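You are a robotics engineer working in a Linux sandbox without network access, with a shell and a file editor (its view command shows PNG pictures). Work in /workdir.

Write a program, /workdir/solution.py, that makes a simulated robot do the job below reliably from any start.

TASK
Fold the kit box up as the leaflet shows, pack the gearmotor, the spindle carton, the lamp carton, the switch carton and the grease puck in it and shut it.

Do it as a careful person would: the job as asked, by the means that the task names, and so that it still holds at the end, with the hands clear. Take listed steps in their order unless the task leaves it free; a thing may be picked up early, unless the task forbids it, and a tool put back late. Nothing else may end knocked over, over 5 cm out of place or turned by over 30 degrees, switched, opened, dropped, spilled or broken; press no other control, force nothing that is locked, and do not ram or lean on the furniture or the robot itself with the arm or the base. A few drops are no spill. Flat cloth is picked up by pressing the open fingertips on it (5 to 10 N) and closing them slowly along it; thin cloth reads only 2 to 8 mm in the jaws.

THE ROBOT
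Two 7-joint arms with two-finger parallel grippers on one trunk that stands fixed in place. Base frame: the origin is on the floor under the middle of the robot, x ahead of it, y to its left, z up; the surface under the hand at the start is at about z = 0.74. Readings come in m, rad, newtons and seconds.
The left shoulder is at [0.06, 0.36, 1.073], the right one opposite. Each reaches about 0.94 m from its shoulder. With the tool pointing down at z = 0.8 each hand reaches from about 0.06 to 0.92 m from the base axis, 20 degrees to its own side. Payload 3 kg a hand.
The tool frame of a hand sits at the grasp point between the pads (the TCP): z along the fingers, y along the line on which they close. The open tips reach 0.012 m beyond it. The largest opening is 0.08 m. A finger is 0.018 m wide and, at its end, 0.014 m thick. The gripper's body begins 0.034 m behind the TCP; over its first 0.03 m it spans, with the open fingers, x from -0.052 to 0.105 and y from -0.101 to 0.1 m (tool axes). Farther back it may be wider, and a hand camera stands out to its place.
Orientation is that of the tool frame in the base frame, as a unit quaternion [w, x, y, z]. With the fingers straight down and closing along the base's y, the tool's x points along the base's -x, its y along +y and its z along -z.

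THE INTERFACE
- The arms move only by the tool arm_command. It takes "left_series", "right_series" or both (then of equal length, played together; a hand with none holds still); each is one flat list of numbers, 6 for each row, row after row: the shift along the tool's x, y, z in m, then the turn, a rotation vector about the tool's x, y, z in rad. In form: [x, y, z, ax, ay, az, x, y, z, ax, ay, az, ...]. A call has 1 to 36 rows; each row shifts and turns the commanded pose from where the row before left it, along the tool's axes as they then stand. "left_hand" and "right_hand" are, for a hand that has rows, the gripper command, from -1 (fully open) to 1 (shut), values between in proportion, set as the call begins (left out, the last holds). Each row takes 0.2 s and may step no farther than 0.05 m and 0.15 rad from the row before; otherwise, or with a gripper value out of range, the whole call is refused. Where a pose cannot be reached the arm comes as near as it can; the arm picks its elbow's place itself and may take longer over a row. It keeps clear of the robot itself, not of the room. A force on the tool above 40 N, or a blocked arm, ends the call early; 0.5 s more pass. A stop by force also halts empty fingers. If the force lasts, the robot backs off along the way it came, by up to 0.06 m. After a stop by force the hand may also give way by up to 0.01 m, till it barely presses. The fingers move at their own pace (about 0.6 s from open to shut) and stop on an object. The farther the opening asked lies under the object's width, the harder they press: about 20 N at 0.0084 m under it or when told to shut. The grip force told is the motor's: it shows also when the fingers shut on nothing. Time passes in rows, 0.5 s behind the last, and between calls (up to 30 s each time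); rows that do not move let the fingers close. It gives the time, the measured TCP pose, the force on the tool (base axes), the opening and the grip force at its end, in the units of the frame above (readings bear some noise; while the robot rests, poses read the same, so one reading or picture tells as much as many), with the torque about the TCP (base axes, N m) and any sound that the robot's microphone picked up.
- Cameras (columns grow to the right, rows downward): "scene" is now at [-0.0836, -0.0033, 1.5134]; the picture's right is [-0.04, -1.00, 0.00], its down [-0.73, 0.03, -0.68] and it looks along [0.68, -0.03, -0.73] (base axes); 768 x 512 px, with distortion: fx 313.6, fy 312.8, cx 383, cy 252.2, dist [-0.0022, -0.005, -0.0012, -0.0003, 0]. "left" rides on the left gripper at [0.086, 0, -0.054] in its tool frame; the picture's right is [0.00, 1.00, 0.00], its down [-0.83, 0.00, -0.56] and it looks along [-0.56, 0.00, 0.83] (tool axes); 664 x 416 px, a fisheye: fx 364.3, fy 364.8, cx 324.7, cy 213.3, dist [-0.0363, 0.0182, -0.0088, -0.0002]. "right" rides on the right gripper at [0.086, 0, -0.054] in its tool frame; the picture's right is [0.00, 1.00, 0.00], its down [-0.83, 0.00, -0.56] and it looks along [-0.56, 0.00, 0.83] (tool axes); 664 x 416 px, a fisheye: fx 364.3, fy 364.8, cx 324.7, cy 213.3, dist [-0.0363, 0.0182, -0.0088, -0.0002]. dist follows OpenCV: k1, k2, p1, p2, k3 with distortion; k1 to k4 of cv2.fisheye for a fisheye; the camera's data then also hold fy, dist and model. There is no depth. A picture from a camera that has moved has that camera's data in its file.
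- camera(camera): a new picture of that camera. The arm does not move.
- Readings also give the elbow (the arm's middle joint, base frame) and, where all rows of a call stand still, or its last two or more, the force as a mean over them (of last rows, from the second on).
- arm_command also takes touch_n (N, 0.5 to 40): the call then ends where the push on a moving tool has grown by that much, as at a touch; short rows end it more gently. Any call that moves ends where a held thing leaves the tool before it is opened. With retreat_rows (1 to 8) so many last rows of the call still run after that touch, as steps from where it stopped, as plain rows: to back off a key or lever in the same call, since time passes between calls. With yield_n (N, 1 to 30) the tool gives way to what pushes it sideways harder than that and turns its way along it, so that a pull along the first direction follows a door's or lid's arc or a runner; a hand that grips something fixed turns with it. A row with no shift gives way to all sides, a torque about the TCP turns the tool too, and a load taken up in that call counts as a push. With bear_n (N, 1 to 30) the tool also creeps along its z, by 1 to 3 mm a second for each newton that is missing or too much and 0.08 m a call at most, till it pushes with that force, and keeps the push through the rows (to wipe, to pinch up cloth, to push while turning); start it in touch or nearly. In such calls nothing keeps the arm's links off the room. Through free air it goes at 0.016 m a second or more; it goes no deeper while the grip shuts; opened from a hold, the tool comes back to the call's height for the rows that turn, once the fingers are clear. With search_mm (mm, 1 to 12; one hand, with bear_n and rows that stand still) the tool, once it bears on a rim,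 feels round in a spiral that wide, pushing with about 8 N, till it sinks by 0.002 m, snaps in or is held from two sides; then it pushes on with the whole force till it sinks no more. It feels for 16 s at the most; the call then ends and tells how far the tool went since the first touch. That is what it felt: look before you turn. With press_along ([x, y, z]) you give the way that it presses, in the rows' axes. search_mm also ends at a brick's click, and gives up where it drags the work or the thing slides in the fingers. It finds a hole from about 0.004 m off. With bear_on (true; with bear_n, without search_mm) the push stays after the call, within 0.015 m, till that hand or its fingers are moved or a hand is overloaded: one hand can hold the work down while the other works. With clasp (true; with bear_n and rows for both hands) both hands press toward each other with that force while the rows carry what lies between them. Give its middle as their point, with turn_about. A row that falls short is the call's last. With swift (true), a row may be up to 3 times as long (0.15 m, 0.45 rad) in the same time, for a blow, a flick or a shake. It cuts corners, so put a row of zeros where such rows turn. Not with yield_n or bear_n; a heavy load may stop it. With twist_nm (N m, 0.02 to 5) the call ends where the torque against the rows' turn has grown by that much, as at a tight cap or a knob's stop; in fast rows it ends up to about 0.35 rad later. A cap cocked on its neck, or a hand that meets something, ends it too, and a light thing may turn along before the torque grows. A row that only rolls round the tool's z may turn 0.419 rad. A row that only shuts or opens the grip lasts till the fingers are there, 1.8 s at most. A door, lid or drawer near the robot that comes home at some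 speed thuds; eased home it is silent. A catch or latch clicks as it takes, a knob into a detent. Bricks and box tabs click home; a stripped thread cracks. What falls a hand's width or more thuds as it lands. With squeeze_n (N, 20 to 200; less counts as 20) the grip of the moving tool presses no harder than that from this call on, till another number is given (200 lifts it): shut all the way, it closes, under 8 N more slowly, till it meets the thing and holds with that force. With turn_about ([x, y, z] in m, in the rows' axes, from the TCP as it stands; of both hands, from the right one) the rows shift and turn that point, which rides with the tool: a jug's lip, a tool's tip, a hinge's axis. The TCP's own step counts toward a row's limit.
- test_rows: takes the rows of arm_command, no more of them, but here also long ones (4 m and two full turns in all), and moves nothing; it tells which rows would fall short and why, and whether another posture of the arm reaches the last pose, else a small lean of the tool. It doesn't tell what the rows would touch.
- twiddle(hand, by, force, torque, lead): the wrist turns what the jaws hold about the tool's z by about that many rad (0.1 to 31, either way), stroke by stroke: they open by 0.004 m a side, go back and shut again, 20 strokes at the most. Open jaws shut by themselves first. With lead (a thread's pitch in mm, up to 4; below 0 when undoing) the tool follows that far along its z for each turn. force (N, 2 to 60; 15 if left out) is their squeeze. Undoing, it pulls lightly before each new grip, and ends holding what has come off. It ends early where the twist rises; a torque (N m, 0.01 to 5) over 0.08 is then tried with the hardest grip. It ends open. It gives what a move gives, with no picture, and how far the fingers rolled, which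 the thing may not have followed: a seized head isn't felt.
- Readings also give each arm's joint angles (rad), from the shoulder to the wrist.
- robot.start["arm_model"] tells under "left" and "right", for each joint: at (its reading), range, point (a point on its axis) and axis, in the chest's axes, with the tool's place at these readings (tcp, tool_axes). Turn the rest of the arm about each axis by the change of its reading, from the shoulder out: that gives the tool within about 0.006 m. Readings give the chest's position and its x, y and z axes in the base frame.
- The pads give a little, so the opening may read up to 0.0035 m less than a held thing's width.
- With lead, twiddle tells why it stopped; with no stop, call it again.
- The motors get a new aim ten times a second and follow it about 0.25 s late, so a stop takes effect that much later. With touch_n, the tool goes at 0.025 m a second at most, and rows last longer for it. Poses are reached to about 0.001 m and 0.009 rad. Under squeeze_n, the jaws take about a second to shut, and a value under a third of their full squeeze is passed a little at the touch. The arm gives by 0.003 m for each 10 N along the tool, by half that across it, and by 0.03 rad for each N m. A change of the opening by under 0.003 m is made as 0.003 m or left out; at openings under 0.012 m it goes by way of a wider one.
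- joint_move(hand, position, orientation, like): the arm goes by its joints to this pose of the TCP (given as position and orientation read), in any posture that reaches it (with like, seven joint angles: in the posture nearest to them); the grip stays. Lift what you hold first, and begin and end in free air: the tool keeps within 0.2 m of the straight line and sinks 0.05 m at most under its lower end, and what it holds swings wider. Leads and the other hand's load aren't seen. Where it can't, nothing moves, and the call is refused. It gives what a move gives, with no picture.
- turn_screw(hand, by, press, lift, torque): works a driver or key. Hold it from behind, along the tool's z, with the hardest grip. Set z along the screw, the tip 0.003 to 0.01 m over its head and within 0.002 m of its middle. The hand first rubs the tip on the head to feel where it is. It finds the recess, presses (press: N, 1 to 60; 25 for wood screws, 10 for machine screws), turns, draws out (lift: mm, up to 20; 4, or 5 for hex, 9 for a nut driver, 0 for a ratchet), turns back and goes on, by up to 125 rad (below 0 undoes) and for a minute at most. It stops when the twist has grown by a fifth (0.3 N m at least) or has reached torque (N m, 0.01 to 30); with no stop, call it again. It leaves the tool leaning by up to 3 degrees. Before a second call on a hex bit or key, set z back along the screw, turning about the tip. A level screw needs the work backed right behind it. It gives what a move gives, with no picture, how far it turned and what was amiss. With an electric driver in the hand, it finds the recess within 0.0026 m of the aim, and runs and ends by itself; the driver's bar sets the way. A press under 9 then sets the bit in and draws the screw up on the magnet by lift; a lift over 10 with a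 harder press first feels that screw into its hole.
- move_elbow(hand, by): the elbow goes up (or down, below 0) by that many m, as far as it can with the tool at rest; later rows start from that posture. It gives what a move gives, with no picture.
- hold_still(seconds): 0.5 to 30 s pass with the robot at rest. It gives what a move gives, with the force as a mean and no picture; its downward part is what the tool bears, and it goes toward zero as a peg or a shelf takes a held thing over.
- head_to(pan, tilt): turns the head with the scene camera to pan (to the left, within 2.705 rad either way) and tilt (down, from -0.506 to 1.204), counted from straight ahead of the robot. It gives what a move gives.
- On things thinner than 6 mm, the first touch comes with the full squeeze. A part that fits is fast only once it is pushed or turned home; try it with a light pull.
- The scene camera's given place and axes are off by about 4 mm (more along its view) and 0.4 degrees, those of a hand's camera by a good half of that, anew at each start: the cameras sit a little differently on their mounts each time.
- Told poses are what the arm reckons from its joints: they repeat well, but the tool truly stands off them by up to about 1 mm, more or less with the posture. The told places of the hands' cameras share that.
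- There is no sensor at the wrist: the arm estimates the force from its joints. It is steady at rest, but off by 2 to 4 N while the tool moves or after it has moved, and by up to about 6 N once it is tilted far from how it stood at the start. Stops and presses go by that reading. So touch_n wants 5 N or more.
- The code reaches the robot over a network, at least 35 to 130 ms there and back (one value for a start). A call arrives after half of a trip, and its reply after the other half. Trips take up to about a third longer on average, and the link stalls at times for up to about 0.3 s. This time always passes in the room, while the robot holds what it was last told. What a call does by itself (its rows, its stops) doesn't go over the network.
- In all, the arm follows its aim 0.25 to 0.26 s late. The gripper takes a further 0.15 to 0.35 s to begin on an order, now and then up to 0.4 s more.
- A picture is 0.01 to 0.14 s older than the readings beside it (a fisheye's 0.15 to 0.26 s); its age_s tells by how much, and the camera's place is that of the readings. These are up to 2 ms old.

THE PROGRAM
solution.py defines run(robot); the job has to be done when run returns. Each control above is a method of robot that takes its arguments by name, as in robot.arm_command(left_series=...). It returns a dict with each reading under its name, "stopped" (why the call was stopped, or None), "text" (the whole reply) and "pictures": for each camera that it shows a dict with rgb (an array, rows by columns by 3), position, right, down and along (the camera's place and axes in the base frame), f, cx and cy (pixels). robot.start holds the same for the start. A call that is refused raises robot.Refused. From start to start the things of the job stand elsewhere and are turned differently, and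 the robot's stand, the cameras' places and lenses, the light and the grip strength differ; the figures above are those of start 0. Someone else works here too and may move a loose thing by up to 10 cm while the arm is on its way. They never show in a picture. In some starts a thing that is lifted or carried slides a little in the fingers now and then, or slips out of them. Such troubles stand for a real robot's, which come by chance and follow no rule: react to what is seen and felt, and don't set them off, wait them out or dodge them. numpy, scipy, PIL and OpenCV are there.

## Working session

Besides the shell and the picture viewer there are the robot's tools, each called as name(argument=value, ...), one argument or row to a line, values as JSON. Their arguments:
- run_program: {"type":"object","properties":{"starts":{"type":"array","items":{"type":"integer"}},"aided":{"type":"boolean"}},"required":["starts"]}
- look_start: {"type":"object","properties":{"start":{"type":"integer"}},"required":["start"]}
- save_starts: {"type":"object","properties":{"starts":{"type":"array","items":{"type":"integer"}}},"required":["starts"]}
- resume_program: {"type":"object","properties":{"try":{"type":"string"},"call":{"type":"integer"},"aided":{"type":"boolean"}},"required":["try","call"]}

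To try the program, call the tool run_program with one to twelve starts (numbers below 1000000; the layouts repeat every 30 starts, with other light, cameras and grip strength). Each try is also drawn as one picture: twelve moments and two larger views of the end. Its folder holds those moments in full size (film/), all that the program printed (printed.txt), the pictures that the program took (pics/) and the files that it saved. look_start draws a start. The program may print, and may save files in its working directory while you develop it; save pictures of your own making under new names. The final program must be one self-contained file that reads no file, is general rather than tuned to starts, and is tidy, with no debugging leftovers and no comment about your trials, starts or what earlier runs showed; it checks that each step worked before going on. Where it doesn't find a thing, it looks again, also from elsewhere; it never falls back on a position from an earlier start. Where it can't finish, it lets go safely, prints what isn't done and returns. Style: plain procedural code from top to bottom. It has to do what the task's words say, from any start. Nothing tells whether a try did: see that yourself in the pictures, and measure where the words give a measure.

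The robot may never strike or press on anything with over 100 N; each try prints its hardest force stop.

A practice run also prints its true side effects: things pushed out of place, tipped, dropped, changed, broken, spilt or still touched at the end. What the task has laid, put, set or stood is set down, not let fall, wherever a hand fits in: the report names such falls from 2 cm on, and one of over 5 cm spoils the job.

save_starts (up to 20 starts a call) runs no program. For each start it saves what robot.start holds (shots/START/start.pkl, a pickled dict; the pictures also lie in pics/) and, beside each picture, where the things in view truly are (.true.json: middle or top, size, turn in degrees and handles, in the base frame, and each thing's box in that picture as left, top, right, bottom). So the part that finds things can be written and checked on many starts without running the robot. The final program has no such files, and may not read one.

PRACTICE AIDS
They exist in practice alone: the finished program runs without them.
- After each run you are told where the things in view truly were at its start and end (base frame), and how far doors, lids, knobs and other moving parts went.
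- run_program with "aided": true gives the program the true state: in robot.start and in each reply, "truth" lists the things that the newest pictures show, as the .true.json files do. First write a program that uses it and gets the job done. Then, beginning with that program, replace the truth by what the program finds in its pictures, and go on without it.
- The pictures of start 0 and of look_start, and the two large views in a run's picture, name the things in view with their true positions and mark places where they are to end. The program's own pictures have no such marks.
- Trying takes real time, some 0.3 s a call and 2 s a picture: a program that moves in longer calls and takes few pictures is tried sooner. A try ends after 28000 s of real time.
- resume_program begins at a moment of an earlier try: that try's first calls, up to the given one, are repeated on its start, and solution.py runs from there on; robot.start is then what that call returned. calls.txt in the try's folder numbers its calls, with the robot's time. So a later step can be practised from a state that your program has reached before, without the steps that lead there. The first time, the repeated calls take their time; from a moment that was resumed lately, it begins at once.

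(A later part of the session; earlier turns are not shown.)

```bash
cd /workdir && ls src && cat src/4_carry.py
```

```text
1_head.py
2_see.py
3_parts.py
4_carry.py
5_fold.py
6_run.py
dev.py
# ---------------------------------------------------------------- picking up and setting down

# Where the hands work low down round the box: ranges of x and y in the box frame.
WORK_ROOM = [((-270, 215), (-230, 390)), ((-125, 125), (-250, 505)), ((-35, 35), (-350, 0))]


def fixture_heights():
    """The leaflet leans back from its foot."""
    return np.cumsum(state["fixtures"], axis=0).clip(0, 45) * 2.0 * CELL + 25 * state["fixtures"]


def height_map(without=None):
    """How high things stand on each cell of the plan, widened by a margin."""
    level = fixture_heights()
    for name, (place, size) in state["items"].items():
        if name != without:
            level[drawn([hull(solid(name, place, size))])] = size[2] + BOARD
    for name, (origin, axes) in panel_frames(state["box"], state["angles"]).items():
        rim = RIMS[name][:, 0]
        face = np.concatenate([rim + (rim.mean(0) - rim) * share for share in np.arange(0, 1, 0.07)])
        points = face @ axes.T + origin
        column, row = np.round(cells(points)).astype(int).T
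        np.maximum.at(level, (row.clip(0, len(PLAN_X) - 1), column.clip(0, len(PLAN_Y) - 1)), points[:, 2])
    return cv2.dilate(level.astype(np.float32), cv2.getStructuringElement(cv2.MORPH_ELLIPSE, (5, 5)))


def hand_points(opening):
    """Points of the hand in tool axes; those behind the fingertips stand out by a margin."""
    fingers = [block((-9, 0, 9), [side * (opening / 2 + y) for side in (-1, 1) for y in ys], [z])
               for ys, z in (((2, 8, FINGER), 12), ([18], -10), ([26], -22))]
    return np.concatenate(fingers + [
        block((-30, -15, 0, 15, 30), range(-105, 106, 15), [-30]), block((-55, -42), (-16, 0, 16), [-34]),
        block((75, 95, 115), (-24, -8, 8, 24), (-36, -85)), block((-55, 55), range(-100, 101, 25), [-110])])


def headroom(pose, points, level):
    spots = points @ pose[1].T + pose[0]
    return (spots[:, 2] - value_at(level, spots)).min()


def reachable(hand, pose):
    wrist = pose[0] - 207 * pose[1][:, 2] - SHOULDER * [1, OUTWARD[hand], 1]
    roll = (yaw_of(hand, pose[1]) - np.degrees(np.arctan2(wrist[1], wrist[0]))) * OUTWARD[hand]
    return np.hypot(*wrist[:2]) > 320 and np.linalg.norm(wrist) < 790 and -195 < roll < 105


def flight(hand, stops, points, level, margin):
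    """Poses that lead through the given ones, each high enough for these points of the tool."""
    path = [state["aim"][hand]]
    for stop in stops:
        ends = path[-1], stop
        yaws = [yaw_of(hand, rotation) for _, rotation in ends]
        leans = [(position, turn(UP, -yaw) @ rotation) for (position, rotation), yaw in zip(ends, yaws)]
        count = int(np.ceil(max(np.linalg.norm(stop[0] - ends[0][0]) / 22, abs(yaws[1] - yaws[0]) / 7) - 0.01))
        for share in np.arange(1, count + 1) / max(count, 1):
            position, lean = between(*leans, share)
            path.append((position, turn(UP, np.interp(share, [0, 1], yaws)) @ lean))
    steps = np.arange(len(path))
    needed = np.array([pose[0][2] + max(0, margin - headroom(pose, points, level)) for pose in path])
    return [shifted(pose, ((needed - 16 * np.maximum(abs(steps - i) - 1, 0)).max() - pose[0][2]) * UP)
            for i, pose in enumerate(path)]


def fly(hand, goal, opening):
    """Take an empty hand to a pose, well over all that stands in the way."""
    arrive({hand: flight(hand, [goal], hand_points(OPEN), height_map(), 60) + [goal]}, {hand: opening}, step=30)


def carry(name, goal):
    """Take the held part to over a tool pose, as low as can be: round the lid, with the hand's narrow side to it."""
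    grip = state["grip"]
    hand, points = grip["hand"], np.r_[hand_points(grip["width"]), grip["points"], grip["points"] * [1.4, 1.4, 1]]
    start = state["aim"][hand]
    level = height_map(name)
    level += 10 * (level > 10)
    detours = [[shifted(start, [-back, 0, 0])] for back in (60, 120)]
    for side, x, ys in product((-1, 1), (162, 185, 220), ([110], [440, 110], [440, 160])):
        for yaw in {yaw_of(hand, start[1]), yaw_of(hand, goal[1]), -180 * OUTWARD[hand] * (side > 0)}:
            rotation = turn(UP, yaw - yaw_of(hand, start[1])) @ start[1]
            detours.append([(start[0], rotation)] + [(at([side * x, y, goal[0][2]], DOWN)[0], rotation) for y in ys])
    paths = [flight(hand, stops + [goal], points, level, 16) for stops in [[]] + detours]
    paths = paths[:1] + [path for path in paths[1:] if all(reachable(hand, pose) for pose in path)]
    brink = distance_to(~state["table"]) < 15

    def risk(path):
        spots = np.array([position for position, _ in path])
        return (spots[:, 2] ** 2 / 40 + 4 * value_at(level, spots) + 1000 * value_at(brink, spots)).sum()

    return move({hand: min(paths, key=risk)}, step=30) and reading(hand, "gripper_force") > 3


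def grasps(name, level):
    """The ways to take a part as (cost, hand, pose, width, opening), the best first.

    A cost under 100 means an upright grip across its width, fit for packing it.
    """
    (x, y, yaw), size = state["items"][name]
    found = []
    turns = range(0, 360, 15) if name == "grease puck" else (0, 180) if name == "gearmotor" else range(0, 360, 90)
    for hand in HANDS:
        for angle in turns if y * OUTWARD[hand] > -150 else []:
            width = size[1] if angle % 180 == 0 else size[0]
            for lean in (0, -12, 12, -22, 22, -32, 32, -40, 40):
                pose = np.array([x, y, PARTS[name][2]]), tool(yaw + angle) @ turn([0, 1, 0], lean)
                for room in (24, 12):
                    opening = min(OPEN, width + room)
                    if reachable(hand, pose) and reachable(hand, shifted(pose, 75 * UP)) and \
                            headroom(pose, hand_points(opening), level) > 1:
                        cost = 100 * (lean != 0 or width > size[1]) + abs(lean) + 30 * (opening - width < 20) \
                            + abs(yaw_of(hand, pose[1]) + 45 * OUTWARD[hand]) / 10 + 20 * (y * OUTWARD[hand] < 0)
                        found.append((cost, hand, pose, width, opening))
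    return sorted(found, key=lambda grasp: grasp[0])


def park(hands=HANDS):
    for hand in hands:
        if np.linalg.norm(state["aim"][hand][0] - parked(hand)[0]) > 1:
            fly(hand, parked(hand), OPEN)
            straighten_arm(hand)


def survey_parts(names):
    """Find parts from the head; those that it misses, with the hands' cameras from two places each."""
    park()
    missing = list(names)
    for ahead, camera in [(0, "scene"), *product((0, 220), HANDS)]:
        if ahead:
            fly(camera, shifted(parked(camera), [ahead, 0, 0]), OPEN)
        picture = lay_out(take_picture(camera))
        missing = [name for name in missing if not find_part(name, picture)]
        if not missing:
            return
    raise Unfinished(f"the {missing[0]} is not to be seen")


def pull_nearer(name):
    """Slide a part that no grip reaches toward the robot, with a fingertip on its top."""
    (x, y, _), size = state["items"][name]
    hand = LEFT if y > 0 else RIGHT
    bearing = np.degrees(np.arctan2(SHOULDER[1] * OUTWARD[hand] - y, SHOULDER[0] - x))
    level, without, body = height_map(), height_map(name), solid(name, *state["items"][name])
    for lean, swerve, yaw in product((10, 18, 26, 34, 42), (0, 30, -30, 60, -60, 90, -90), range(0, 360, 15)):
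        rotation, way = tool(yaw, lean * cos(bearing), lean * sin(bearing)), heading(bearing + swerve)
        start = [x, y, size[2]] - 5 * way - rotation @ tip_corner(rotation, -UP), rotation
        if reachable(hand, shifted(start, 30 * UP)) and all(
                reachable(hand, shifted(start, far * way)) and value_at(without, body + far * way).max() < 1
                and headroom(shifted(start, far * way), hand_points(0)[18:], level) > 0 for far in range(0, 101, 25)):
            break
    else:
        raise Unfinished(f"the {name} is out of reach")
    park([other for other in HANDS if other != hand])
    fly(hand, shifted(start, 20 * UP), 0)
    if not move({hand: shifted(start, -5 * UP)}, step=3, touch_n=6):
        pressed = shifted(state["aim"][hand], -3 * UP)
        move({hand: [pressed, shifted(pressed, 100 * way)]}, step=8)
    move({hand: shifted(state["aim"][hand], 30 * UP)}, step=15)
    survey_parts([name])


def is_near(pose, other):
    return np.linalg.norm(pose[0] - other[0]) < 20 and np.trace(pose[1].T @ other[1]) > 2.85


def pick_up(name):
    """Take a part, looking at it on the way down. Gives the grip, with the part's points in tool axes.

    Where a view fails, as glare can make it, the next try comes from another side.
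    """
    failed = []
    for attempt in range(9):
        level = height_map(name)
        options = grasps(name, level)
        if not options:
            pull_nearer(name)
            continue
        _, hand, pose, _, opening = min(
            options, key=lambda grasp: grasp[0] + 60 * sum(is_near(grasp[2], other) for other in failed))
        park([other for other in HANDS if other != hand])
        fly(hand, shifted(pose, 75 * UP), opening)
        if not find_part(name, lay_out(take_picture(hand))):
            failed.append(pose)
            survey_parts([name])
            continue
        options = [grasp for grasp in grasps(name, level)
                   if grasp[1] == hand and grasp[4] <= opening + 1 and is_near(grasp[2], pose)]
        if not options:
            continue
        cost, _, pose, width, _ = options[0]
        move({hand: shifted(pose, 45 * UP)})
        if move({hand: pose}, step=5, touch_n=8) and (attempt > 4 or is_in_place(name, lay_out(take_picture(hand)))):
            move({hand: pose}, {hand: width - 3 if "carton" in name else width - 6})
            if abs(reading(hand, "width") * 1000 - width + 1.5) < 4 and reading(hand, "gripper_force") > 3:
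                points = (solid(name, *state["items"][name]) - pose[0]) @ pose[1]
                state["grip"] = dict(name=name, hand=hand, pose=pose, width=width, upright=cost < 100, points=points)
                return state["grip"]
        failed.append(pose)
        move({hand: state["aim"][hand]}, {hand: opening})
        move({hand: shifted(pose, 75 * UP)}, step=20)
    raise Unfinished(f"the {name} could not be gripped")


def set_down(name, goal):
    """Set the held part down at a tool pose and see where it lies. False if it did not get there.

    If it meets something too high up, it goes back to where it was taken from.
    """
    grip = state["grip"]
    hand, (_, _, yaw), size = grip["hand"], *state["items"][name]
    held = carry(name, goal)
    if held:
        move({hand: shifted(goal, min(40, state["aim"][hand][0][2] - goal[0][2]) * UP)}, step=15, touch_n=12)
        move({hand: shifted(goal, -0.5 * UP)}, step=5, touch_n=8)
        held = reading(hand, "gripper_force") > 3
    if held and measured(hand)[0][2] > goal[0][2] + 18 and goal is not grip["pose"]:
        set_down(name, grip["pose"])
        return False
    move({hand: state["aim"][hand]}, {hand: grip["width"] + 8})
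    del state["grip"]
    if not held:
        print(f"The {name} slipped out of the fingers.")
        state["dropped"].add(name)
    state["items"][name] = np.r_[goal[0][:2], yaw + yaw_of(hand, goal[1]) - yaw_of(hand, grip["pose"][1])], size
    move({hand: shifted(state["aim"][hand], 75 * UP)}, step=20)
    if not find_part(name, lay_out(take_picture(hand))) and not held:
        survey_parts([name])
    return held


def move_aside(name, busy):
    """Set the held part down on the nearest free spot outside the busy cells."""
    grip = state["grip"]
    hand, (position, rotation) = grip["hand"], grip["pose"]
    others = drawn([hull(solid(other, *state["items"][other])) for other in state["items"] if other != name])
    level, points = height_map(name), hand_points(grip["width"] + 8)
    reach = np.linalg.norm(PLAN - SHOULDER * [1, OUTWARD[hand], 0], axis=-1)
    free = (distance_to(busy) > 56) & (distance_to(~state["table"]) > 55) & (distance_to(state["fixtures"]) > 110) \
        & (reach > 345) & (reach < 750)
    cost = np.linalg.norm(PLAN - position * [1, 1, 0], axis=-1) + 8 * np.maximum(85 - distance_to(others), 0)
    for spot in PLAN[free][np.argsort(cost[free])][::7]:
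        goal = spot + position[2] * UP, rotation
        if reachable(hand, goal) and headroom(goal, points, level) > 1:
            return set_down(name, goal)
    set_down(name, grip["pose"])
    raise Unfinished(f"there is no free spot for the {name}")


def work_room(places, stations):
    """The cells that the card sweeps through these places and the hands need at these stations."""
    shapes = [outline for place in places for outline in outlines(place, state["angles"])]
    for origin, axes in map(frame_of, places):
        fingers = np.r_[block((-160, 160), (150, 200), [0]), block((-125, 125), [-205], [0])]
        shapes.append(hull(fingers @ axes.T + origin))
    for origin, axes in map(frame_of, stations):
        shapes += [hull(block(xs, ys, [0]) @ axes.T + origin) for xs, ys in WORK_ROOM]
    return drawn(shapes)


def clear(busy, but=None):
    """Move the loose parts out of the busy cells."""
    for _ in range(12):
        gaps = distance_to(busy)
        inside = [name for name, item in state["items"].items()
                  if name != but and not is_packed(name) and value_at(gaps, solid(name, *item)).min() < 10]
        if not inside:
            return
        name = min(inside, key=lambda name: min([grasp[0] for grasp in grasps(name, height_map(name))], default=np.inf))
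        pick_up(name)
        move_aside(name, busy)
    raise Unfinished("the parts could not be cleared from round the box")


def in_box(points, limit):
    origin, axes = frame_of(state["box"])
    return np.abs((points - origin) @ axes)[:, :2].max() < limit


def is_packed(name):
    return "back wall" in state["angles"] and in_box(solid(name, *state["items"][name]), 97)


def spot_in_box(name):
    """The tool pose for the held part: on its place in the box, or as near to it as there is room.

    If it can, the part keeps back from the front wall, where the flap comes down.
    """
    grip, (length, width, _) = state["grip"], state["items"][name][1]
    gaps = distance_to(drawn([hull(solid(other, *item)) for other, item in state["items"].items() if other != name]))
    rim = rim_of(hull(np.r_[hand_points(grip["width"] + 8)[:18], grip["points"]]))[:, 0]
    spots = block(range(-120, 121, 3), range(-120, 121, 3), (0, 90))
    for front, shift in product((-75, -86), spots[np.argsort(np.linalg.norm(spots * [1, 1, 0.2], axis=1))]):
        x, y, yaw = PARTS[name][3] + shift
        if y - (length if yaw % 180 else width) / 2 < front:
            continue
        pose = at([x, y, grip["pose"][0][2] + BOARD], tool(-(yaw % 180) * OUTWARD[grip["hand"]]))
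        points = np.r_[rim, rim / 2] @ pose[1].T + pose[0]
        if in_box(points, 86) and value_at(gaps, points).min() > 2:
            return pose
    raise Unfinished(f"there is no room for the {name} in the box")
```

```bash
cd /workdir && ls -d runs/* 2>/dev/null | tail -5; ls | head -150; cat lg.sh; cat x2.py; cat src/dev.py; cat mkb.py
```

```text
runs/080_start2183
runs/080_start2190
runs/080_start2197
runs/080_start2204
runs/081_start2148
b1.py
blank.py
blob.py
cam.py
d1.py
d2.py
d3.py
d4.py
d5.py
d6.py
ends.py
fake.py
final.sh
final_080.py
fw.py
h1.py
h2.py
h3.py
h4.py
kin.py
last.sh
lg.sh
lib.py
m.py
mk.sh
mkb.py
mont.py
o2.py
old
p1.py
p2.py
p3.py
p4.py
p5.py
p6.py
p7.py
pics
runs
shots
solution.py
src
src_061
src_bak10
src_bak11
src_bak12
src_bak7
src_bak8
src_bak9
start0
steps.py
steps_053.py
t2.py
tab.py
v
vt.py
x0.py
x1.py
x2.py
x3.py
y1.py
y2.py
y3.py
y4.py
#!/bin/bash
# lg.sh RUN PATTERN
grep -E "${2:-.}" /workdir/runs/$1/log.txt | sed -E 's/ t=[0-9.]+//; s/\[ +/[/g; s/ +\]/]/g; s/  +/ /g; s/ w0.0//g; s/\. / /g; s/\.\]/]/g' | cut -c1-${3:-170}
def run(robot):
    watch(); real_run(Proxy(robot))




# ================================================================ development wrapper
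import json, pickle, sys, time
from PIL import Image
np.set_printoptions(precision=2, suppress=True, linewidth=200)
D = dict(n=0, T={}, dry=False, tag='', last={}, look=0)
LOG = open('log.txt', 'w'); JL = open('joints.txt', 'w')
def log(*a): print(*a, file=LOG, flush=True)
def tagnow():
    f = sys._getframe(2); skip = ('move', 'travel', 'wait', 'take_picture', 'rest_at', 'call', '<lambda>', '<listcomp>', '<dictcomp>', 'straighten_arm', 'fly', 'arrive')
    while f.f_back and f.f_code.co_name in skip: f = f.f_back
    return f"{f.f_code.co_name}:{f.f_lineno}"
def true_box():
    b = D['T']['kit box']; m = state['mirror'][1]
    return np.array([b['centre'][0]*1000, b['centre'][1]*1000*m, b['yaw'] if m > 0 else wrap(180-b['yaw'])])
def true_angles():
    A = {}
    for n, t in D['T'].items():
        if 'now' in t:
            a, b = ('near', 'far') if state['mirror'][1] > 0 else ('far', 'near')
            k = n[8:].replace('left', a).replace('right', b).replace('lid ', '')
            A[k] = t['now']
    return A
def short(n): return ''.join(w[0] for w in n.split()) if ' ' in n else n
def true_item(name):
    t = D['T'][name]; m = state['mirror'][1]
    return np.array([t['centre'][0]*1000, t['centre'][1]*1000*m, t['yaw']*m])
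class Proxy:
    def __init__(s, robot):
        s.robot = robot; s.start = robot.start; s.Refused = robot.Refused; s.note(robot.start)
    def note(s, r):
        for t in r.get('truth') or []: D['T'][t['name']] = t
    def __getattr__(s, name):
        def call(**k):
            D['tag'] = tag = tagnow()
            try: r = getattr(s.robot, name)(**k)
            except s.Refused as e:
                log(f"[{D['n']}] {tag} {name} REFUSED {e}"); raise
            D['n'] += 1; s.note(r); n = D['n']
            if name == 'camera':
                p = r['pictures'][k['camera']]
                if not D['dry']:
                    Image.fromarray(p['rgb']).save(f'p{n}.png')
                    pickle.dump(dict(pic={a: b for a, b in p.items() if a != 'rgb'}, truth=r.get('truth'), known=dict(D['T']), camera=k['camera'], tag=tag, look=D['look'],
                                     state={a: b for a, b in state.items() if a not in ('robot', 'heard', 'reply')}, reply={a: b for a, b in state['reply'].items() if a not in ('pictures', 'truth')}), open(f'p{n}.pkl', 'wb'))
                if r.get('truth'):
                    A = true_angles(); ch = {a: v for a, v in A.items() if abs(v-D['last'].get(a, 0)) >= 1.5}; D['last'].update(ch)
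                    if ch: log(f"[{n}] pic {k['camera']} TRUE", ' '.join(f'{short(a)}={v:.0f}' for a, v in ch.items()))
            elif 'left_position' in r:
                print(json.dumps([n, tag, list(r['left_joint angles']), list(r['right_joint angles']), 'other arm' in r['text'], r['left_width'], r['right_width']], default=lambda a: a.tolist()), file=JL, flush=True)
                old = state['reply']; state['reply'] = r; t = f"[{n}] {tag} {'' if name == 'arm_command' else name} t={r['time']:.0f}"
                for h in HANDS:
                    if arm(h)+'_series' in k or k.get('hand') == arm(h):
                        p = where(h) if 'box' in state else measured(h)[0]
                        t += f" {h[0]}:{np.round(p, 1)} F{np.round(np.array(reading(h, 'ft_force'))*state['mirror']).astype(int)} w{reading(h, 'width')*1e3:.1f}"
                        if abs(reading(h, 'gripper_force')) > 2 and reading(h, 'width') > 0.002: t += f" g{reading(h, 'gripper_force'):.0f}"
                        if name == 'joint_move': t += f" q{np.round(reading(h, 'joint angles'), 2)} from {np.round(old[arm(h)+'_joint angles'], 2)}"
                state['reply'] = old
                if r['stopped']: t += ' STOP '+str(r['stopped'])[:100]
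                log(t, ' '.join(l for l in r['text'].split('\n') if not l.startswith(('time', 'left_', 'right_', 'chest', 'head', 'left joints', 'right joints', 'truth', 'pictures', 'stop')))[:200])
            return r
        return call

real_run = run
def watch():
    """log vision against truth"""
    global find_part, measure_box, is_in_place, is_astray
    IA = is_astray
    def ia(hand, limit):
        r = IA(hand, limit)
        if r: log('ASTRAY', limit, hand, (measured(hand)[0]-state['aim'][hand][0]).round(1))
        return r
    is_astray = ia
    FP, MB, IP = find_part, measure_box, is_in_place
    def fp(name, picture):
        ok = FP(name, picture); t = f"PART {name[:6]} {picture['camera']} {ok}"
        if ok:
            t += f" {state['items'][name][0].round(1)}" + ('' if state['items'][name][1] == PARTS[name][0] else ' TIPPED')
            if name in D['T']:
                d = state['items'][name][0]-true_item(name); d[2] = 0 if 'puck' in name else wrap(d[2], 90 if 'spindle' in name else 180)
                t += f" err {d.round(1)}" + (' BIG' if np.hypot(*d[:2]) > 9 else '')
        if sys._getframe(1).f_code.co_name != 'inspect' or 'BIG' in t or 'TIPPED' in t: log(t)
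        return ok
    def mb(pictures, expected):
        q = MB(pictures, expected); t = f"BOX q{q:.2f} {state['box'].round(1)}"; A = true_angles() if D['T'] else {}
        if D['T']: t += f" err {(state['box']-true_box()).round(1)}"
        log(t, ' '.join(f"{short(k)}={state['angles'][k]:.0f}/{A.get(k, np.nan):.0f}" for k in expected)); return q
    def ip(name, picture):
        ok = IP(name, picture)
        if not ok: log('NOT IN PLACE', name)
        return ok
    find_part, measure_box, is_in_place = fp, mb, ip
def resume(robot, blob):
    import base64, zlib
    robot = Proxy(robot); begin(robot); d = pickle.loads(zlib.decompress(base64.b64decode(blob)))
    state.update(d['state']); D['T'] = {**d['known'], **D['T']}; D['last'] = true_angles()
    state['aim'] = {h: measured(h) for h in HANDS}
def peek(cam='scene'):
    take_picture(cam); log('   box', true_box(), {short(a): round(v) for a, v in true_angles().items() if abs(v) > 3})
"""mkb.py RUN:PIC:CALL[:x,y,yaw] ... -> BLOBS keyed by robot time of CALL"""
import sys,pickle,zlib,base64,re,numpy as np
out={}
for a in sys.argv[1:]:
    run,pic,call,*box=a.split(':')
    d=pickle.load(open(f'runs/{run}/p{pic}.pkl','rb'))
    if box: d['state']['box']=np.array(eval(box[0]),float)
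    t=[float(re.search(r' t=([0-9.]+)',l).group(1)) for l in open(f'runs/{run}/log.txt') if l.startswith(f'[{call}] ') and ' t=' in l][0]
    out[t]=base64.b64encode(zlib.compress(pickle.dumps(dict(state=d['state'],known=d['known'])))).decode()
print("BLOBS=%r"%out)
print("def go(robot): resume(robot, BLOBS[min(BLOBS, key=lambda t: abs(t-robot.start['time']))])")
```

```bash
cd /workdir && cat src/6_run.py; sed -n 1,60p src/3_parts.py
```

```text
# ---------------------------------------------------------------- the job

def find_things():
    """Survey the table from high up, and settle which hand is to work at the lid's end."""
    state["reply"] = state["robot"].head_to(pan=0.0, tilt=0.85)
    rest_at({hand: parked(hand) for hand in HANDS}, 300)
    for _ in range(2):
        scene = lay_out(take_picture("scene"))
        find_table(scene)
        state["box"] = search_box(scene, range(-180, 180, 3))
        if cos(state["box"][2]) > 0:
            break
        state["mirror"] = state["mirror"] * [1, -1, 1]
        state["aim"] = {hand: measured(hand) for hand in HANDS}
    find_fixtures(scene)
    fit_box([scene])
    pictures = [scene] + [lay_out(take_picture(hand)) for hand in HANDS]
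    if fit_box(pictures, reaches=(16, 8, 4, 3), calibrate=True) < 0.5:
        raise Unfinished("the flat box is not to be seen")
    find_table(lay_out(scene))
    find_fixtures(scene)
    survey_parts(PARTS)


def choose_stations():
    """Where to fold the box, squared up: one place for the front end, one for all the rest.

    The near edges lie either well on the table or well past its edge, and the hands need room
    before the leaflet. Close to the robot, the front end must be clear of the right shoulder.
    """
    gaps = distance_to(state["fixtures"])
    hand_room = {194: (-120, -80), 181: (-50, 10), 165: (50, 100, 160), 140: (200, 250), 183: (300, 370)}
    far = np.array([[x, y, 0] for x, ys in hand_room.items() for y in ys])
    options = []
    for x in [state["edge"] + 110, *np.arange(state["edge"] + 170, 608, 5)]:
        room = value_at(gaps, far + [x, -110, 0]).min()
        options.append((abs(x - 565) + 120 * (x < state["edge"] + 170) + 30 * max(0, 12 - room), x))
    x = min(options)[1]
    return np.array([x, -110.0, 0.0]), np.array([x, -110 + 1.4 * max(0, 560 - x), 0.0])


def drag_way(goal):
    """Places through which the card is slid: first squared up and to the right depth, then sideways."""
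    start = state["box"]
    pivot = np.array([0, 75, 0])
    squared = np.array([goal[0], (frame_of(start)[1] @ pivot)[1] + start[1] - pivot[1], goal[2]])
    return [a + (b - a) * share for a, b in ((start, squared), (squared, goal)) for share in np.linspace(0, 1, 7)[1:]]


def inspect(expected=None, slid_to=None):
    """Stand back and measure the box's place and the hinges that were worked on. Gives the pictures.

    Packed parts go along with the box; a part that shows well outside it at a new place is noted there.
    """
    before, packed = state["box"], list(filter(is_packed, PARTS))
    if slid_to is not None:
        state["box"] = slid_to
    for yaw, least in ((None, 0.55), (0, 0.35)):
        rest_at({hand: watching(hand, yaw) for hand in HANDS}, 235)
        pictures = [lay_out(take_picture(camera)) for camera in ("scene",) + HANDS]
        if measure_box(pictures, expected or {}) > least:
            break
    else:
        raise Unfinished("the box is not to be seen in the shape that it should have")
    for name in PARTS:
        place, size = state["items"][name]
        if name in packed:
            spin = state["box"][2] - before[2]
            place = state["box"] + turn(UP, spin) @ (place - before)
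        if not find_part(name, pictures[0]) or np.linalg.norm((state["items"][name][0] - place)[:2]) < 25 \
                or name in packed and in_box([state["items"][name][0] * [1, 1, 0]], 115):
            state["items"][name] = place, size
    return pictures


def cage(side, place, off=0.0):
    """Fingertips just over the table, in the notch beside the lid and in the opposite front corner."""
    points = {LEFT: [side * (120.5 + 16 * off), 166 + 7 * off, 0.6],
              RIGHT: [-side * (93 + 9 * off), -171.7 - 9 * off, 0.6]}
    rotations = {hand: tool(0, -10 * np.sign(point[0])) for hand, point in points.items()}
    return {hand: at(points[hand], rotation, tip_corner(rotation, -UP), place) for hand, rotation in rotations.items()}


def slide_flat_card(way):
    """Push the card along by its edges, as far as the hands can follow it. Gives the place it got to."""
    level, points = fixture_heights(), hand_points(0)[18:]

    def within_reach(side):
        places = []
        for place in [state["box"]] + way:
            if not all(reachable(hand, pose) and reachable(hand, shifted(pose, 60 * UP))
                       and headroom(pose, points, level) > 0 for hand, pose in cage(side, place, 1).items()):
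                break
            places.append(place)
        return places, side

    places, side = max(within_reach(-1), within_reach(1), key=lambda option: len(option[0]))
    if not places:
        raise Unfinished("the flat box is out of reach")
    outside = cage(side, places[0], 1)
    travel({hand: shifted(pose, 10 * UP) for hand, pose in outside.items()}, 150, {hand: 0 for hand in HANDS})
    move({hand: [pose, cage(side, places[0])[hand]] for hand, pose in outside.items()}, step=4)
    if move({hand: [cage(side, place)[hand] for place in places] for hand in HANDS}, step=10, spin=3, retries=6):
        move(cage(side, places[-1], 0.5), step=6)
    move({hand: shifted(state["aim"][hand], 20 * UP) for hand in HANDS}, step=6)
    return places[-1]


def slide_by_side(way):
    """Slide the box along by its standing near side."""
    grips = [at([-97.5, 0, 32], tool(90), place=place) for place in [state["box"]] + way]
    travel({RIGHT: grips[0], LEFT: parked(LEFT)}, 200, {RIGHT: 44})
    move({RIGHT: grips[0]}, {RIGHT: 0})
    move({RIGHT: grips[1:]}, step=10, spin=3)
    move({RIGHT: grips[-1]}, {RIGHT: 44})
    return way[-1]


def bring_to(station, slack=1.0):
    """Slide the box to a station, unless it is there."""
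    for _ in range(4):
        if (abs(state["box"] - station) < slack * np.array([5, 10, 2.5])).all():
            return
        way = drag_way(station)
        clear(work_room(way, [station]))
        slide = slide_by_side if state["angles"].get("near side", 0) > 60 else slide_flat_card
        state["station"] = station
        inspect(slid_to=slide(way))
        slack += 0.5
    raise Unfinished("the box could not be slid to where the hands can work on it")


def calibrate():
    """Refine the cameras' mounts on the flat card, seen from two sides by each hand."""
    pictures = []
    for yaw in (0, None):
        rest_at({hand: watching(hand, yaw) for hand in HANDS}, 235)
        pictures += [lay_out(take_picture(hand)) for hand in HANDS]
    fit_box(pictures + [lay_out(take_picture("scene"))], calibrate=True)


def fold(station, step, expected, least):
    """Do a step that should leave hinges at the expected angles, until they rest at the least or more."""
    for _ in range(3):
        if state["angles"].get("near side", 0) > 60:
            bring_to(station, 2)
        clear(work_room([], [station]))
        step()
        inspect(expected)
        if all(state["angles"][name] >= angle for name, angle in least.items()):
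            return
    raise Unfinished(f"the {' and the '.join(least)} would not stay folded")


def fold_box():
    main, front = choose_stations()
    state["station"] = main
    clear(work_room(drag_way(main), [main, front]))
    bring_to(main)
    calibrate()
    fold(main, fold_far_side, {"far side": 84, "far front ear": -12, "far back ear": -12}, {"far side": 76})
    fold(main, fold_near_side, {"near side": 83, "near front ear": -10, "near back ear": -10}, {"near side": 76})
    fold(main, lambda: fold_ears(1), {"far side": 76, "near side": 74, "far back ear": 87, "near back ear": 87},
         {"far back ear": 70, "near back ear": 70})
    fold(front, lambda: fold_ears(-1), {"far side": 84, "near side": 83, "far front ear": 87, "near front ear": 87},
         {"far side": 78, "near side": 78, "far front ear": 68, "near front ear": 68})
    fold(front, raise_front_wall, {"front wall": 22}, {"front wall": 12})
    fold(front, roll_front_wall, {"far side": 89, "near side": 89}, {})
    fold(main, fold_far_wing, {"far wing": 97}, {"far wing": 88})
    fold(main, fold_near_wing, {"near wing": 96}, {"near wing": 88})
    fold(main, fold_flap, {"flap": 63}, {"flap": 50})
    fold(main, raise_back_wall, {"back wall": 26, "lid": 1}, {"back wall": 10})
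    bring_to(main, 4)


def uncover(name):
    """Slide the box off a part that may have rolled under its lid, and back once the part is out of the way."""
    main = state["station"]
    way = drag_way(main - [0, 250, 0])
    clear(work_room(way, []), but=name)
    state["station"] = way[-1]
    inspect(slid_to=slide_by_side(way))
    survey_parts([name])
    bring_to(main, 4)


def pack_box():
    """Put the parts in one by one, looking over the box after each; one that lies awkwardly is first brought nearer."""
    uncovered = []
    for _ in range(4 * len(PARTS)):
        name = next((name for name in PARTS if not is_packed(name)), None)
        if name is None:
            return
        try:
            if pick_up(name)["upright"]:
                set_down(name, spot_in_box(name))
                inspect()
            else:
                move_aside(name, work_room([], [state["box"]]))
        except Unfinished:
            if "grip" in state or name in uncovered:
                raise
            uncovered.append(name)
            uncover(name)
    raise Unfinished(f"the {name} does not stay in the box")


def shut_box():
    """Shut the lid until it stays down and none of the parts shows in the box any more."""
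    for _ in range(3):
        shut_lid()
        state["angles"] = {**state["angles"], "flap": 86}
        pictures = inspect({"back wall": 88, "lid": 93})
        showing = any(find_part(name, picture) and is_packed(name) for name in PARTS for picture in pictures)
        if state["angles"]["back wall"] + state["angles"]["lid"] > 174 and not showing:
            return
    raise Unfinished("the lid does not stay shut")


def withdraw():
    """Put back a part that is still held, open the hands and raise them clear."""
    if "grip" in state:
        set_down(state["grip"]["name"], state["grip"]["pose"])
    move(dict(state["aim"]), {hand: min(OPEN, reading(hand, "width") * 1000 + 20) for hand in HANDS})
    rest_at({hand: parked(hand) for hand in HANDS}, 300)


def run(robot):
    begin(robot)
    steps = [("finding the box and the parts", find_things), ("folding the box", fold_box),
             ("packing the parts", pack_box), ("shutting the box", shut_box)]
    try:
        while steps:
            steps[0][1]()
            steps.pop(0)
        print("The box is folded, packed and shut.")
    except (Unfinished, robot.Refused) as reason:
        print(f"Stopped: {reason}. Not done: {', '.join(name for name, _ in steps)}.")
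    finally:
        withdraw()
# ---------------------------------------------------------------- the parts: where they are

# name: length, width and height; hue; height of the grip; place in the box (x, y, yaw)
PARTS = {
    "gearmotor": ((66, 50, 33), 73, 17, (-37, 46, 90)),
    "spindle carton": ((54, 54, 34), -120, 24, (39, 53, 90)),
    "lamp carton": ((68, 32, 32), 79, 22, (49, -36, 90)),
    "switch carton": ((54, 34, 22), 32, 19, (-51, -40, 0)),
    "grease puck": ((42, 42, 30), 172, 20, (4, -36, 0)),
}
COMPASS = np.array([heading(angle) for angle in range(0, 360, 12)])


def solid(name, place, size, bottom=0.0):
    """Points whose hull is the part, from some height up."""
    length, width, height = size
    ring = COMPASS * width / 2
    if name == "gearmotor":
        points = np.r_[ring + bottom * UP, ring + 20 * UP, block((-32, 32), (-4, 4), [21]), [height * UP]]
    elif name == "grease puck":
        points = np.r_[ring + bottom * UP, ring + height * UP]
    else:
        points = block((-length / 2, length / 2), (-width / 2, width / 2), (0, height))
    origin, axes = frame_of(place)
    return points @ axes.T + origin


def colour_masks(name, picture):
    """Where a picture shows the part, with the table as the measure of grey and the labels filled in.

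    Each mask comes with the height from which up it covers the part. Only the puck's lid is
    coloured; once dropped, it may lie on that lid and show its white pot. The brass of the
    gearmotor has the hue of the lamp carton, so the strength of the colour is given as well.
    """
    shade = np.log((cv2.GaussianBlur(picture["rgb"].astype(np.float32), (0, 0), 0.7) + 6) / (table_colour(picture) + 6))
    red, green, blue = np.moveaxis(shade, -1, 0)
    tint, hue = (red - green) + 1j * ((red + green) / 2 - blue), PARTS[name][1]
    coloured = (abs(wrap(np.degrees(np.angle(tint)) - hue)) < (24 if 0 < hue < 90 else 40)) \
        & (abs(tint) > (0.13 if name == "gearmotor" else 0.28))
    scale = picture["f"] / picture["origin"][2]
    masks = {20 if name == "grease puck" else 0: coloured}
    if name == "grease puck" and name in state["dropped"]:
        pot = (distance_to(coloured, 1 / scale) < 55) & (shade.mean(2) > 0.3)
        masks[0] = cv2.morphologyEx((coloured | pot).astype(np.uint8), cv2.MORPH_CLOSE, np.ones((3, 3)))
    speck = cv2.getStructuringElement(cv2.MORPH_ELLIPSE, (int(3 * scale - 0.5) * 2 + 1,) * 2)
    for bottom, mask in masks.items():
        mask = mask.astype(np.uint8)
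        for contour in cv2.findContours(mask, cv2.RETR_LIST, cv2.CHAIN_APPROX_SIMPLE)[0]:
            if cv2.contourArea(contour) < (110 * scale) ** 2:
                cv2.fillPoly(mask, [contour], 1)
        yield cv2.morphologyEx(mask, cv2.MORPH_OPEN, speck), bottom, abs(tint)


def patches(name, picture):
    """The patches of a picture that may be the part.

    For each: how far it reaches round the compass on the table top, whether it ends there by
    itself, and from which height up it covers the part.
    """
    pixels, hidden = project(picture, PLAN), distance_to(~picture["seen"])
```

```bash
cd /workdir && ./lg.sh 081_start2148 'pull|PART lamp|pick_up|STOP|NOT' 200 | head -90; ls runs/081_start2148 | head -30; ls runs | grep -E "start(18|48|78|108|138|2148)$"
```

```text
PART lamp c scene True [935.8 -291.6 87.8] err [-0.2 -1.6 -1.2]
[9] pick_up:922 r:[-128.5 -322.5 99.6] F[-1 -2 2] w80.0 
[11] pick_up:932 r:[-128.3 -322 69.6] F[0 -1 1] w80.0 
[12] pick_up:933 r:[-128.3 -321.9 24.3] F[0 -1 1] w80.0 
[14] pick_up:934 r:[-128.5 -321.8 24.3] F[-1 -1 1] w53.4 g6 
[22] pick_up:922 l:[111.6 482.2 91.9] F[-2 -2 0] w74.0 
[24] pick_up:932 l:[113.3 482.6 62.3] F[-1 -1 1] w74.0 
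[25] pick_up:933 l:[113.7 482.5 16.7] F[-1 0 1] w74.0 
[27] pick_up:934 l:[113.6 482.5 16.7] F[-1 0 1] w49.1 g14 
[30] set_down:955 l:[119.5 513.6 16.7] F[-1 0 2] w49.1 g14 STOP stopped in row 4 (left hand): the force on the tool changed by as much as was asked; the commanded p 
[106] sweep_ear:1163 r:[-63.9 -106.6 40.2] F[-1 -2 1] STOP stopped in row 21 (left hand): the force on the tool passed its limit at 40 N (the readings are from 
[149] lock_front_wall:1278 r:[3.1 -96.2 16.6] F[0 -2 5] w30.2 STOP stopped in row 5 (right hand): the force on the tool passed its limit at 41 N (the readings are from 
[223] pick_up:922 l:[32.3 560.2 92.1] F[-2 -1 0] w74.0 
[225] pick_up:932 l:[32.8 560.8 62.5] F[-2 -1 0] w74.0 
[226] pick_up:933 l:[31.9 560.1 16.3] F[-1 -2 1] w74.0 
[228] pick_up:934 l:[32 559.9 16.7] F[-1 -2 1] w49.1 g15 
[242] pick_up:922 r:[88.3 -307.8 99.4] F[-1 0 1] w80.0 
[244] pick_up:932 r:[88.2 -307.9 70.2] F[-1 -2 2] w80.0 
[245] pick_up:933 r:[88.5 -308.6 24.7] F[-1 0 1] w80.0 
[247] pick_up:934 r:[88.4 -308.6 25] F[0 -1 1] w53.4 g6 
[248] carry:832 r:[35.1 -94.4 99.7] F[1 -1 0] w51.0 STOP stopped in row 15 (right hand): the held thing left the tool; the commanded pose is now the measured 
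[258] pick_up:922 r:[32.8 -131 99.7] F[1 -2 2] w80.0 
[260] pick_up:932 r:[32.1 -131.2 70.1] F[0 -1 1] w80.0 
[261] pick_up:933 r:[32.4 -131.2 24.1] F[0 -1 2] w80.0 
[263] pick_up:934 r:[32.3 -131.3 24.2] F[0 -1 2] w53.4 g6 
[276] pull_nearer:895 r:[356.1 -173.5 71.7] F[-3 -1 2] 
[277] pull_nearer:896 r:[355.7 -174.1 50.7] F[-2 -3 6] 
[278] pull_nearer:899 r:[356 -173.5 75.8] F[0 -2 -1] 
PART lamp c scene True [936.2 -289.5 88.2] err [0.2 -0.5 -1.8]
[282] pull_nearer:895 r:[356.1 -171.2 71.1] F[-2 0 1] 
[283] pull_nearer:896 r:[355.8 -171.8 50.9] F[-3 -2 2] STOP stopped in row 9 (right hand): the force on the tool changed by as much as was asked; the commanded 
[284] pull_nearer:898 r:[264.6 -131.6 47.7] F[-3 0 1] 
[285] pull_nearer:899 r:[264.7 -132.2 77.7] F[-2 -1 0] 
PART lamp c scene True [919.2 -276 91.5] err [-0.8 -0 2.5]
[288] pull_nearer:895 r:[338.3 -155.5 69.9] F[-3 0 0] 
[289] pull_nearer:896 r:[339.6 -155.1 49.4] F[0 1 0] STOP stopped in row 9 (right hand): the force on the tool changed by as much as was asked; the commanded 
[290] pull_nearer:898 r:[302.2 -249.5 52.8] F[-1 -2 11] 
[291] pull_nearer:899 r:[301.4 -248.4 76.3] F[-1 -2 1] 
PART lamp c scene True [907.9 -309.8 97.2] err [-0.1 0.2 2.2]
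[294] pull_nearer:895 r:[327.8 -204.9 67.9] F[-2 0 2] 
[295] pull_nearer:896 r:[327.4 -205.3 47.7] F[-1 0 2] STOP stopped in row 9 (right hand): the force on the tool changed by as much as was asked; the commanded 
[296] pull_nearer:898 r:[236.1 -163.7 45] F[-2 -2 3] 
[297] pull_nearer:899 r:[235.5 -163.7 74.2] F[-2 -1 2] 
PART lamp c scene True [889.3 -294.9 98.7] err [-0.7 0.1 1.7]
[300] pull_nearer:895 r:[311.7 -192.7 67.9] F[-2 -1 2] 
[301] pull_nearer:896 r:[312.1 -190.9 46.9] F[-2 -1 1] STOP stopped in row 9 (right hand): the force on the tool changed by as much as was asked; the commanded 
[302] pull_nearer:898 r:[219.9 -152.2 44.2] F[-1 -2 1] 
[303] pull_nearer:899 r:[219.2 -152.1 73.6] F[0 -1 0] 
PART lamp c scene True [867.4 -277.3 97.8] err [-0.6 0.7 -0.2]
[306] pick_up:922 r:[274.5 -161.1 97.4] F[-1 -1 0] w80.0 
PART lamp c right True [865 -277.1 -82.3] err [-3 0.9 -0.3]
[308] pick_up:932 r:[272.9 -161.3 67.6] F[0 -1 0] w80.0 
[309] pick_up:933 r:[272.4 -161 22.2] F[-1 0 0] w80.0 
[310] pick_up:934 r:[272.4 -161 22.2] F[0 0 0] w67.5 g6 
PART lamp c right True [744.7 -410.1 97.9] err [-2.3 0.9 -0.1]
[317] pick_up:922 r:[157.9 -298.4 97.7] F[-1 -1 1] w56.5 
PART lamp c right True [746 -411.9 97.8] err [-1 -0.9 -0.2]
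[319] pick_up:932 r:[158.9 -299.6 67.9] F[0 -2 1] w56.5 
[320] pick_up:933 r:[159.6 -300.2 22.7] F[-2 -1 0] w56.5 
[322] pick_up:934 r:[159.5 -300.2 22.8] F[-1 -1 0] w31.6 g8 
[325] set_down:955 r:[48.6 -35.8 25.6] F[-1 -1 2] w31.6 g8 STOP stopped in row 9 (right hand): the force on the tool changed by as much as was asked; the commanded 
PART lamp c right True [645 -141.8 87.9] err [-1 1.2 -0.1]
[336] pick_up:922 r:[247.8 -243.6 93.5] F[-3 -2 3] w57.6 
[338] pick_up:932 r:[251.9 -242.2 65.8] F[0 -2 3] w57.6 
[339] pick_up:933 r:[251.5 -242.5 18.5] F[0 0 1] w57.6 
[341] pick_up:934 r:[251.5 -242.6 18.5] F[0 0 2] w33.8 g8 
[355] pick_up:922 l:[183.7 536.5 96.4] F[-2 -1 1] w66.0 
[357] pick_up:932 l:[179.9 536 63.5] F[-1 0 -1] w66.0 
[358] pick_up:933 l:[180.6 536.3 19.6] F[-2 -1 2] w66.0 
[360] pick_up:934 l:[180.4 536.1 19.5] F[-2 -1 2] w40.8 g12 
PART lamp c scene False
PART lamp c left False
PART lamp c right False
calls.txt
film
film.png
joints.txt
log.txt
p10.pkl
p10.png
p116.pkl
p116.png
p117.pkl
p117.png
p118.pkl
p118.png
p13.pkl
p13.png
p130.pkl
p130.png
p131.pkl
p131.png
p132.pkl
p132.png
p155.pkl
p155.png
p156.pkl
p156.png
p157.pkl
p157.png
p171.pkl
p171.png
p172.pkl
062_start18
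076_start138
080_start2148
081_start2148
```

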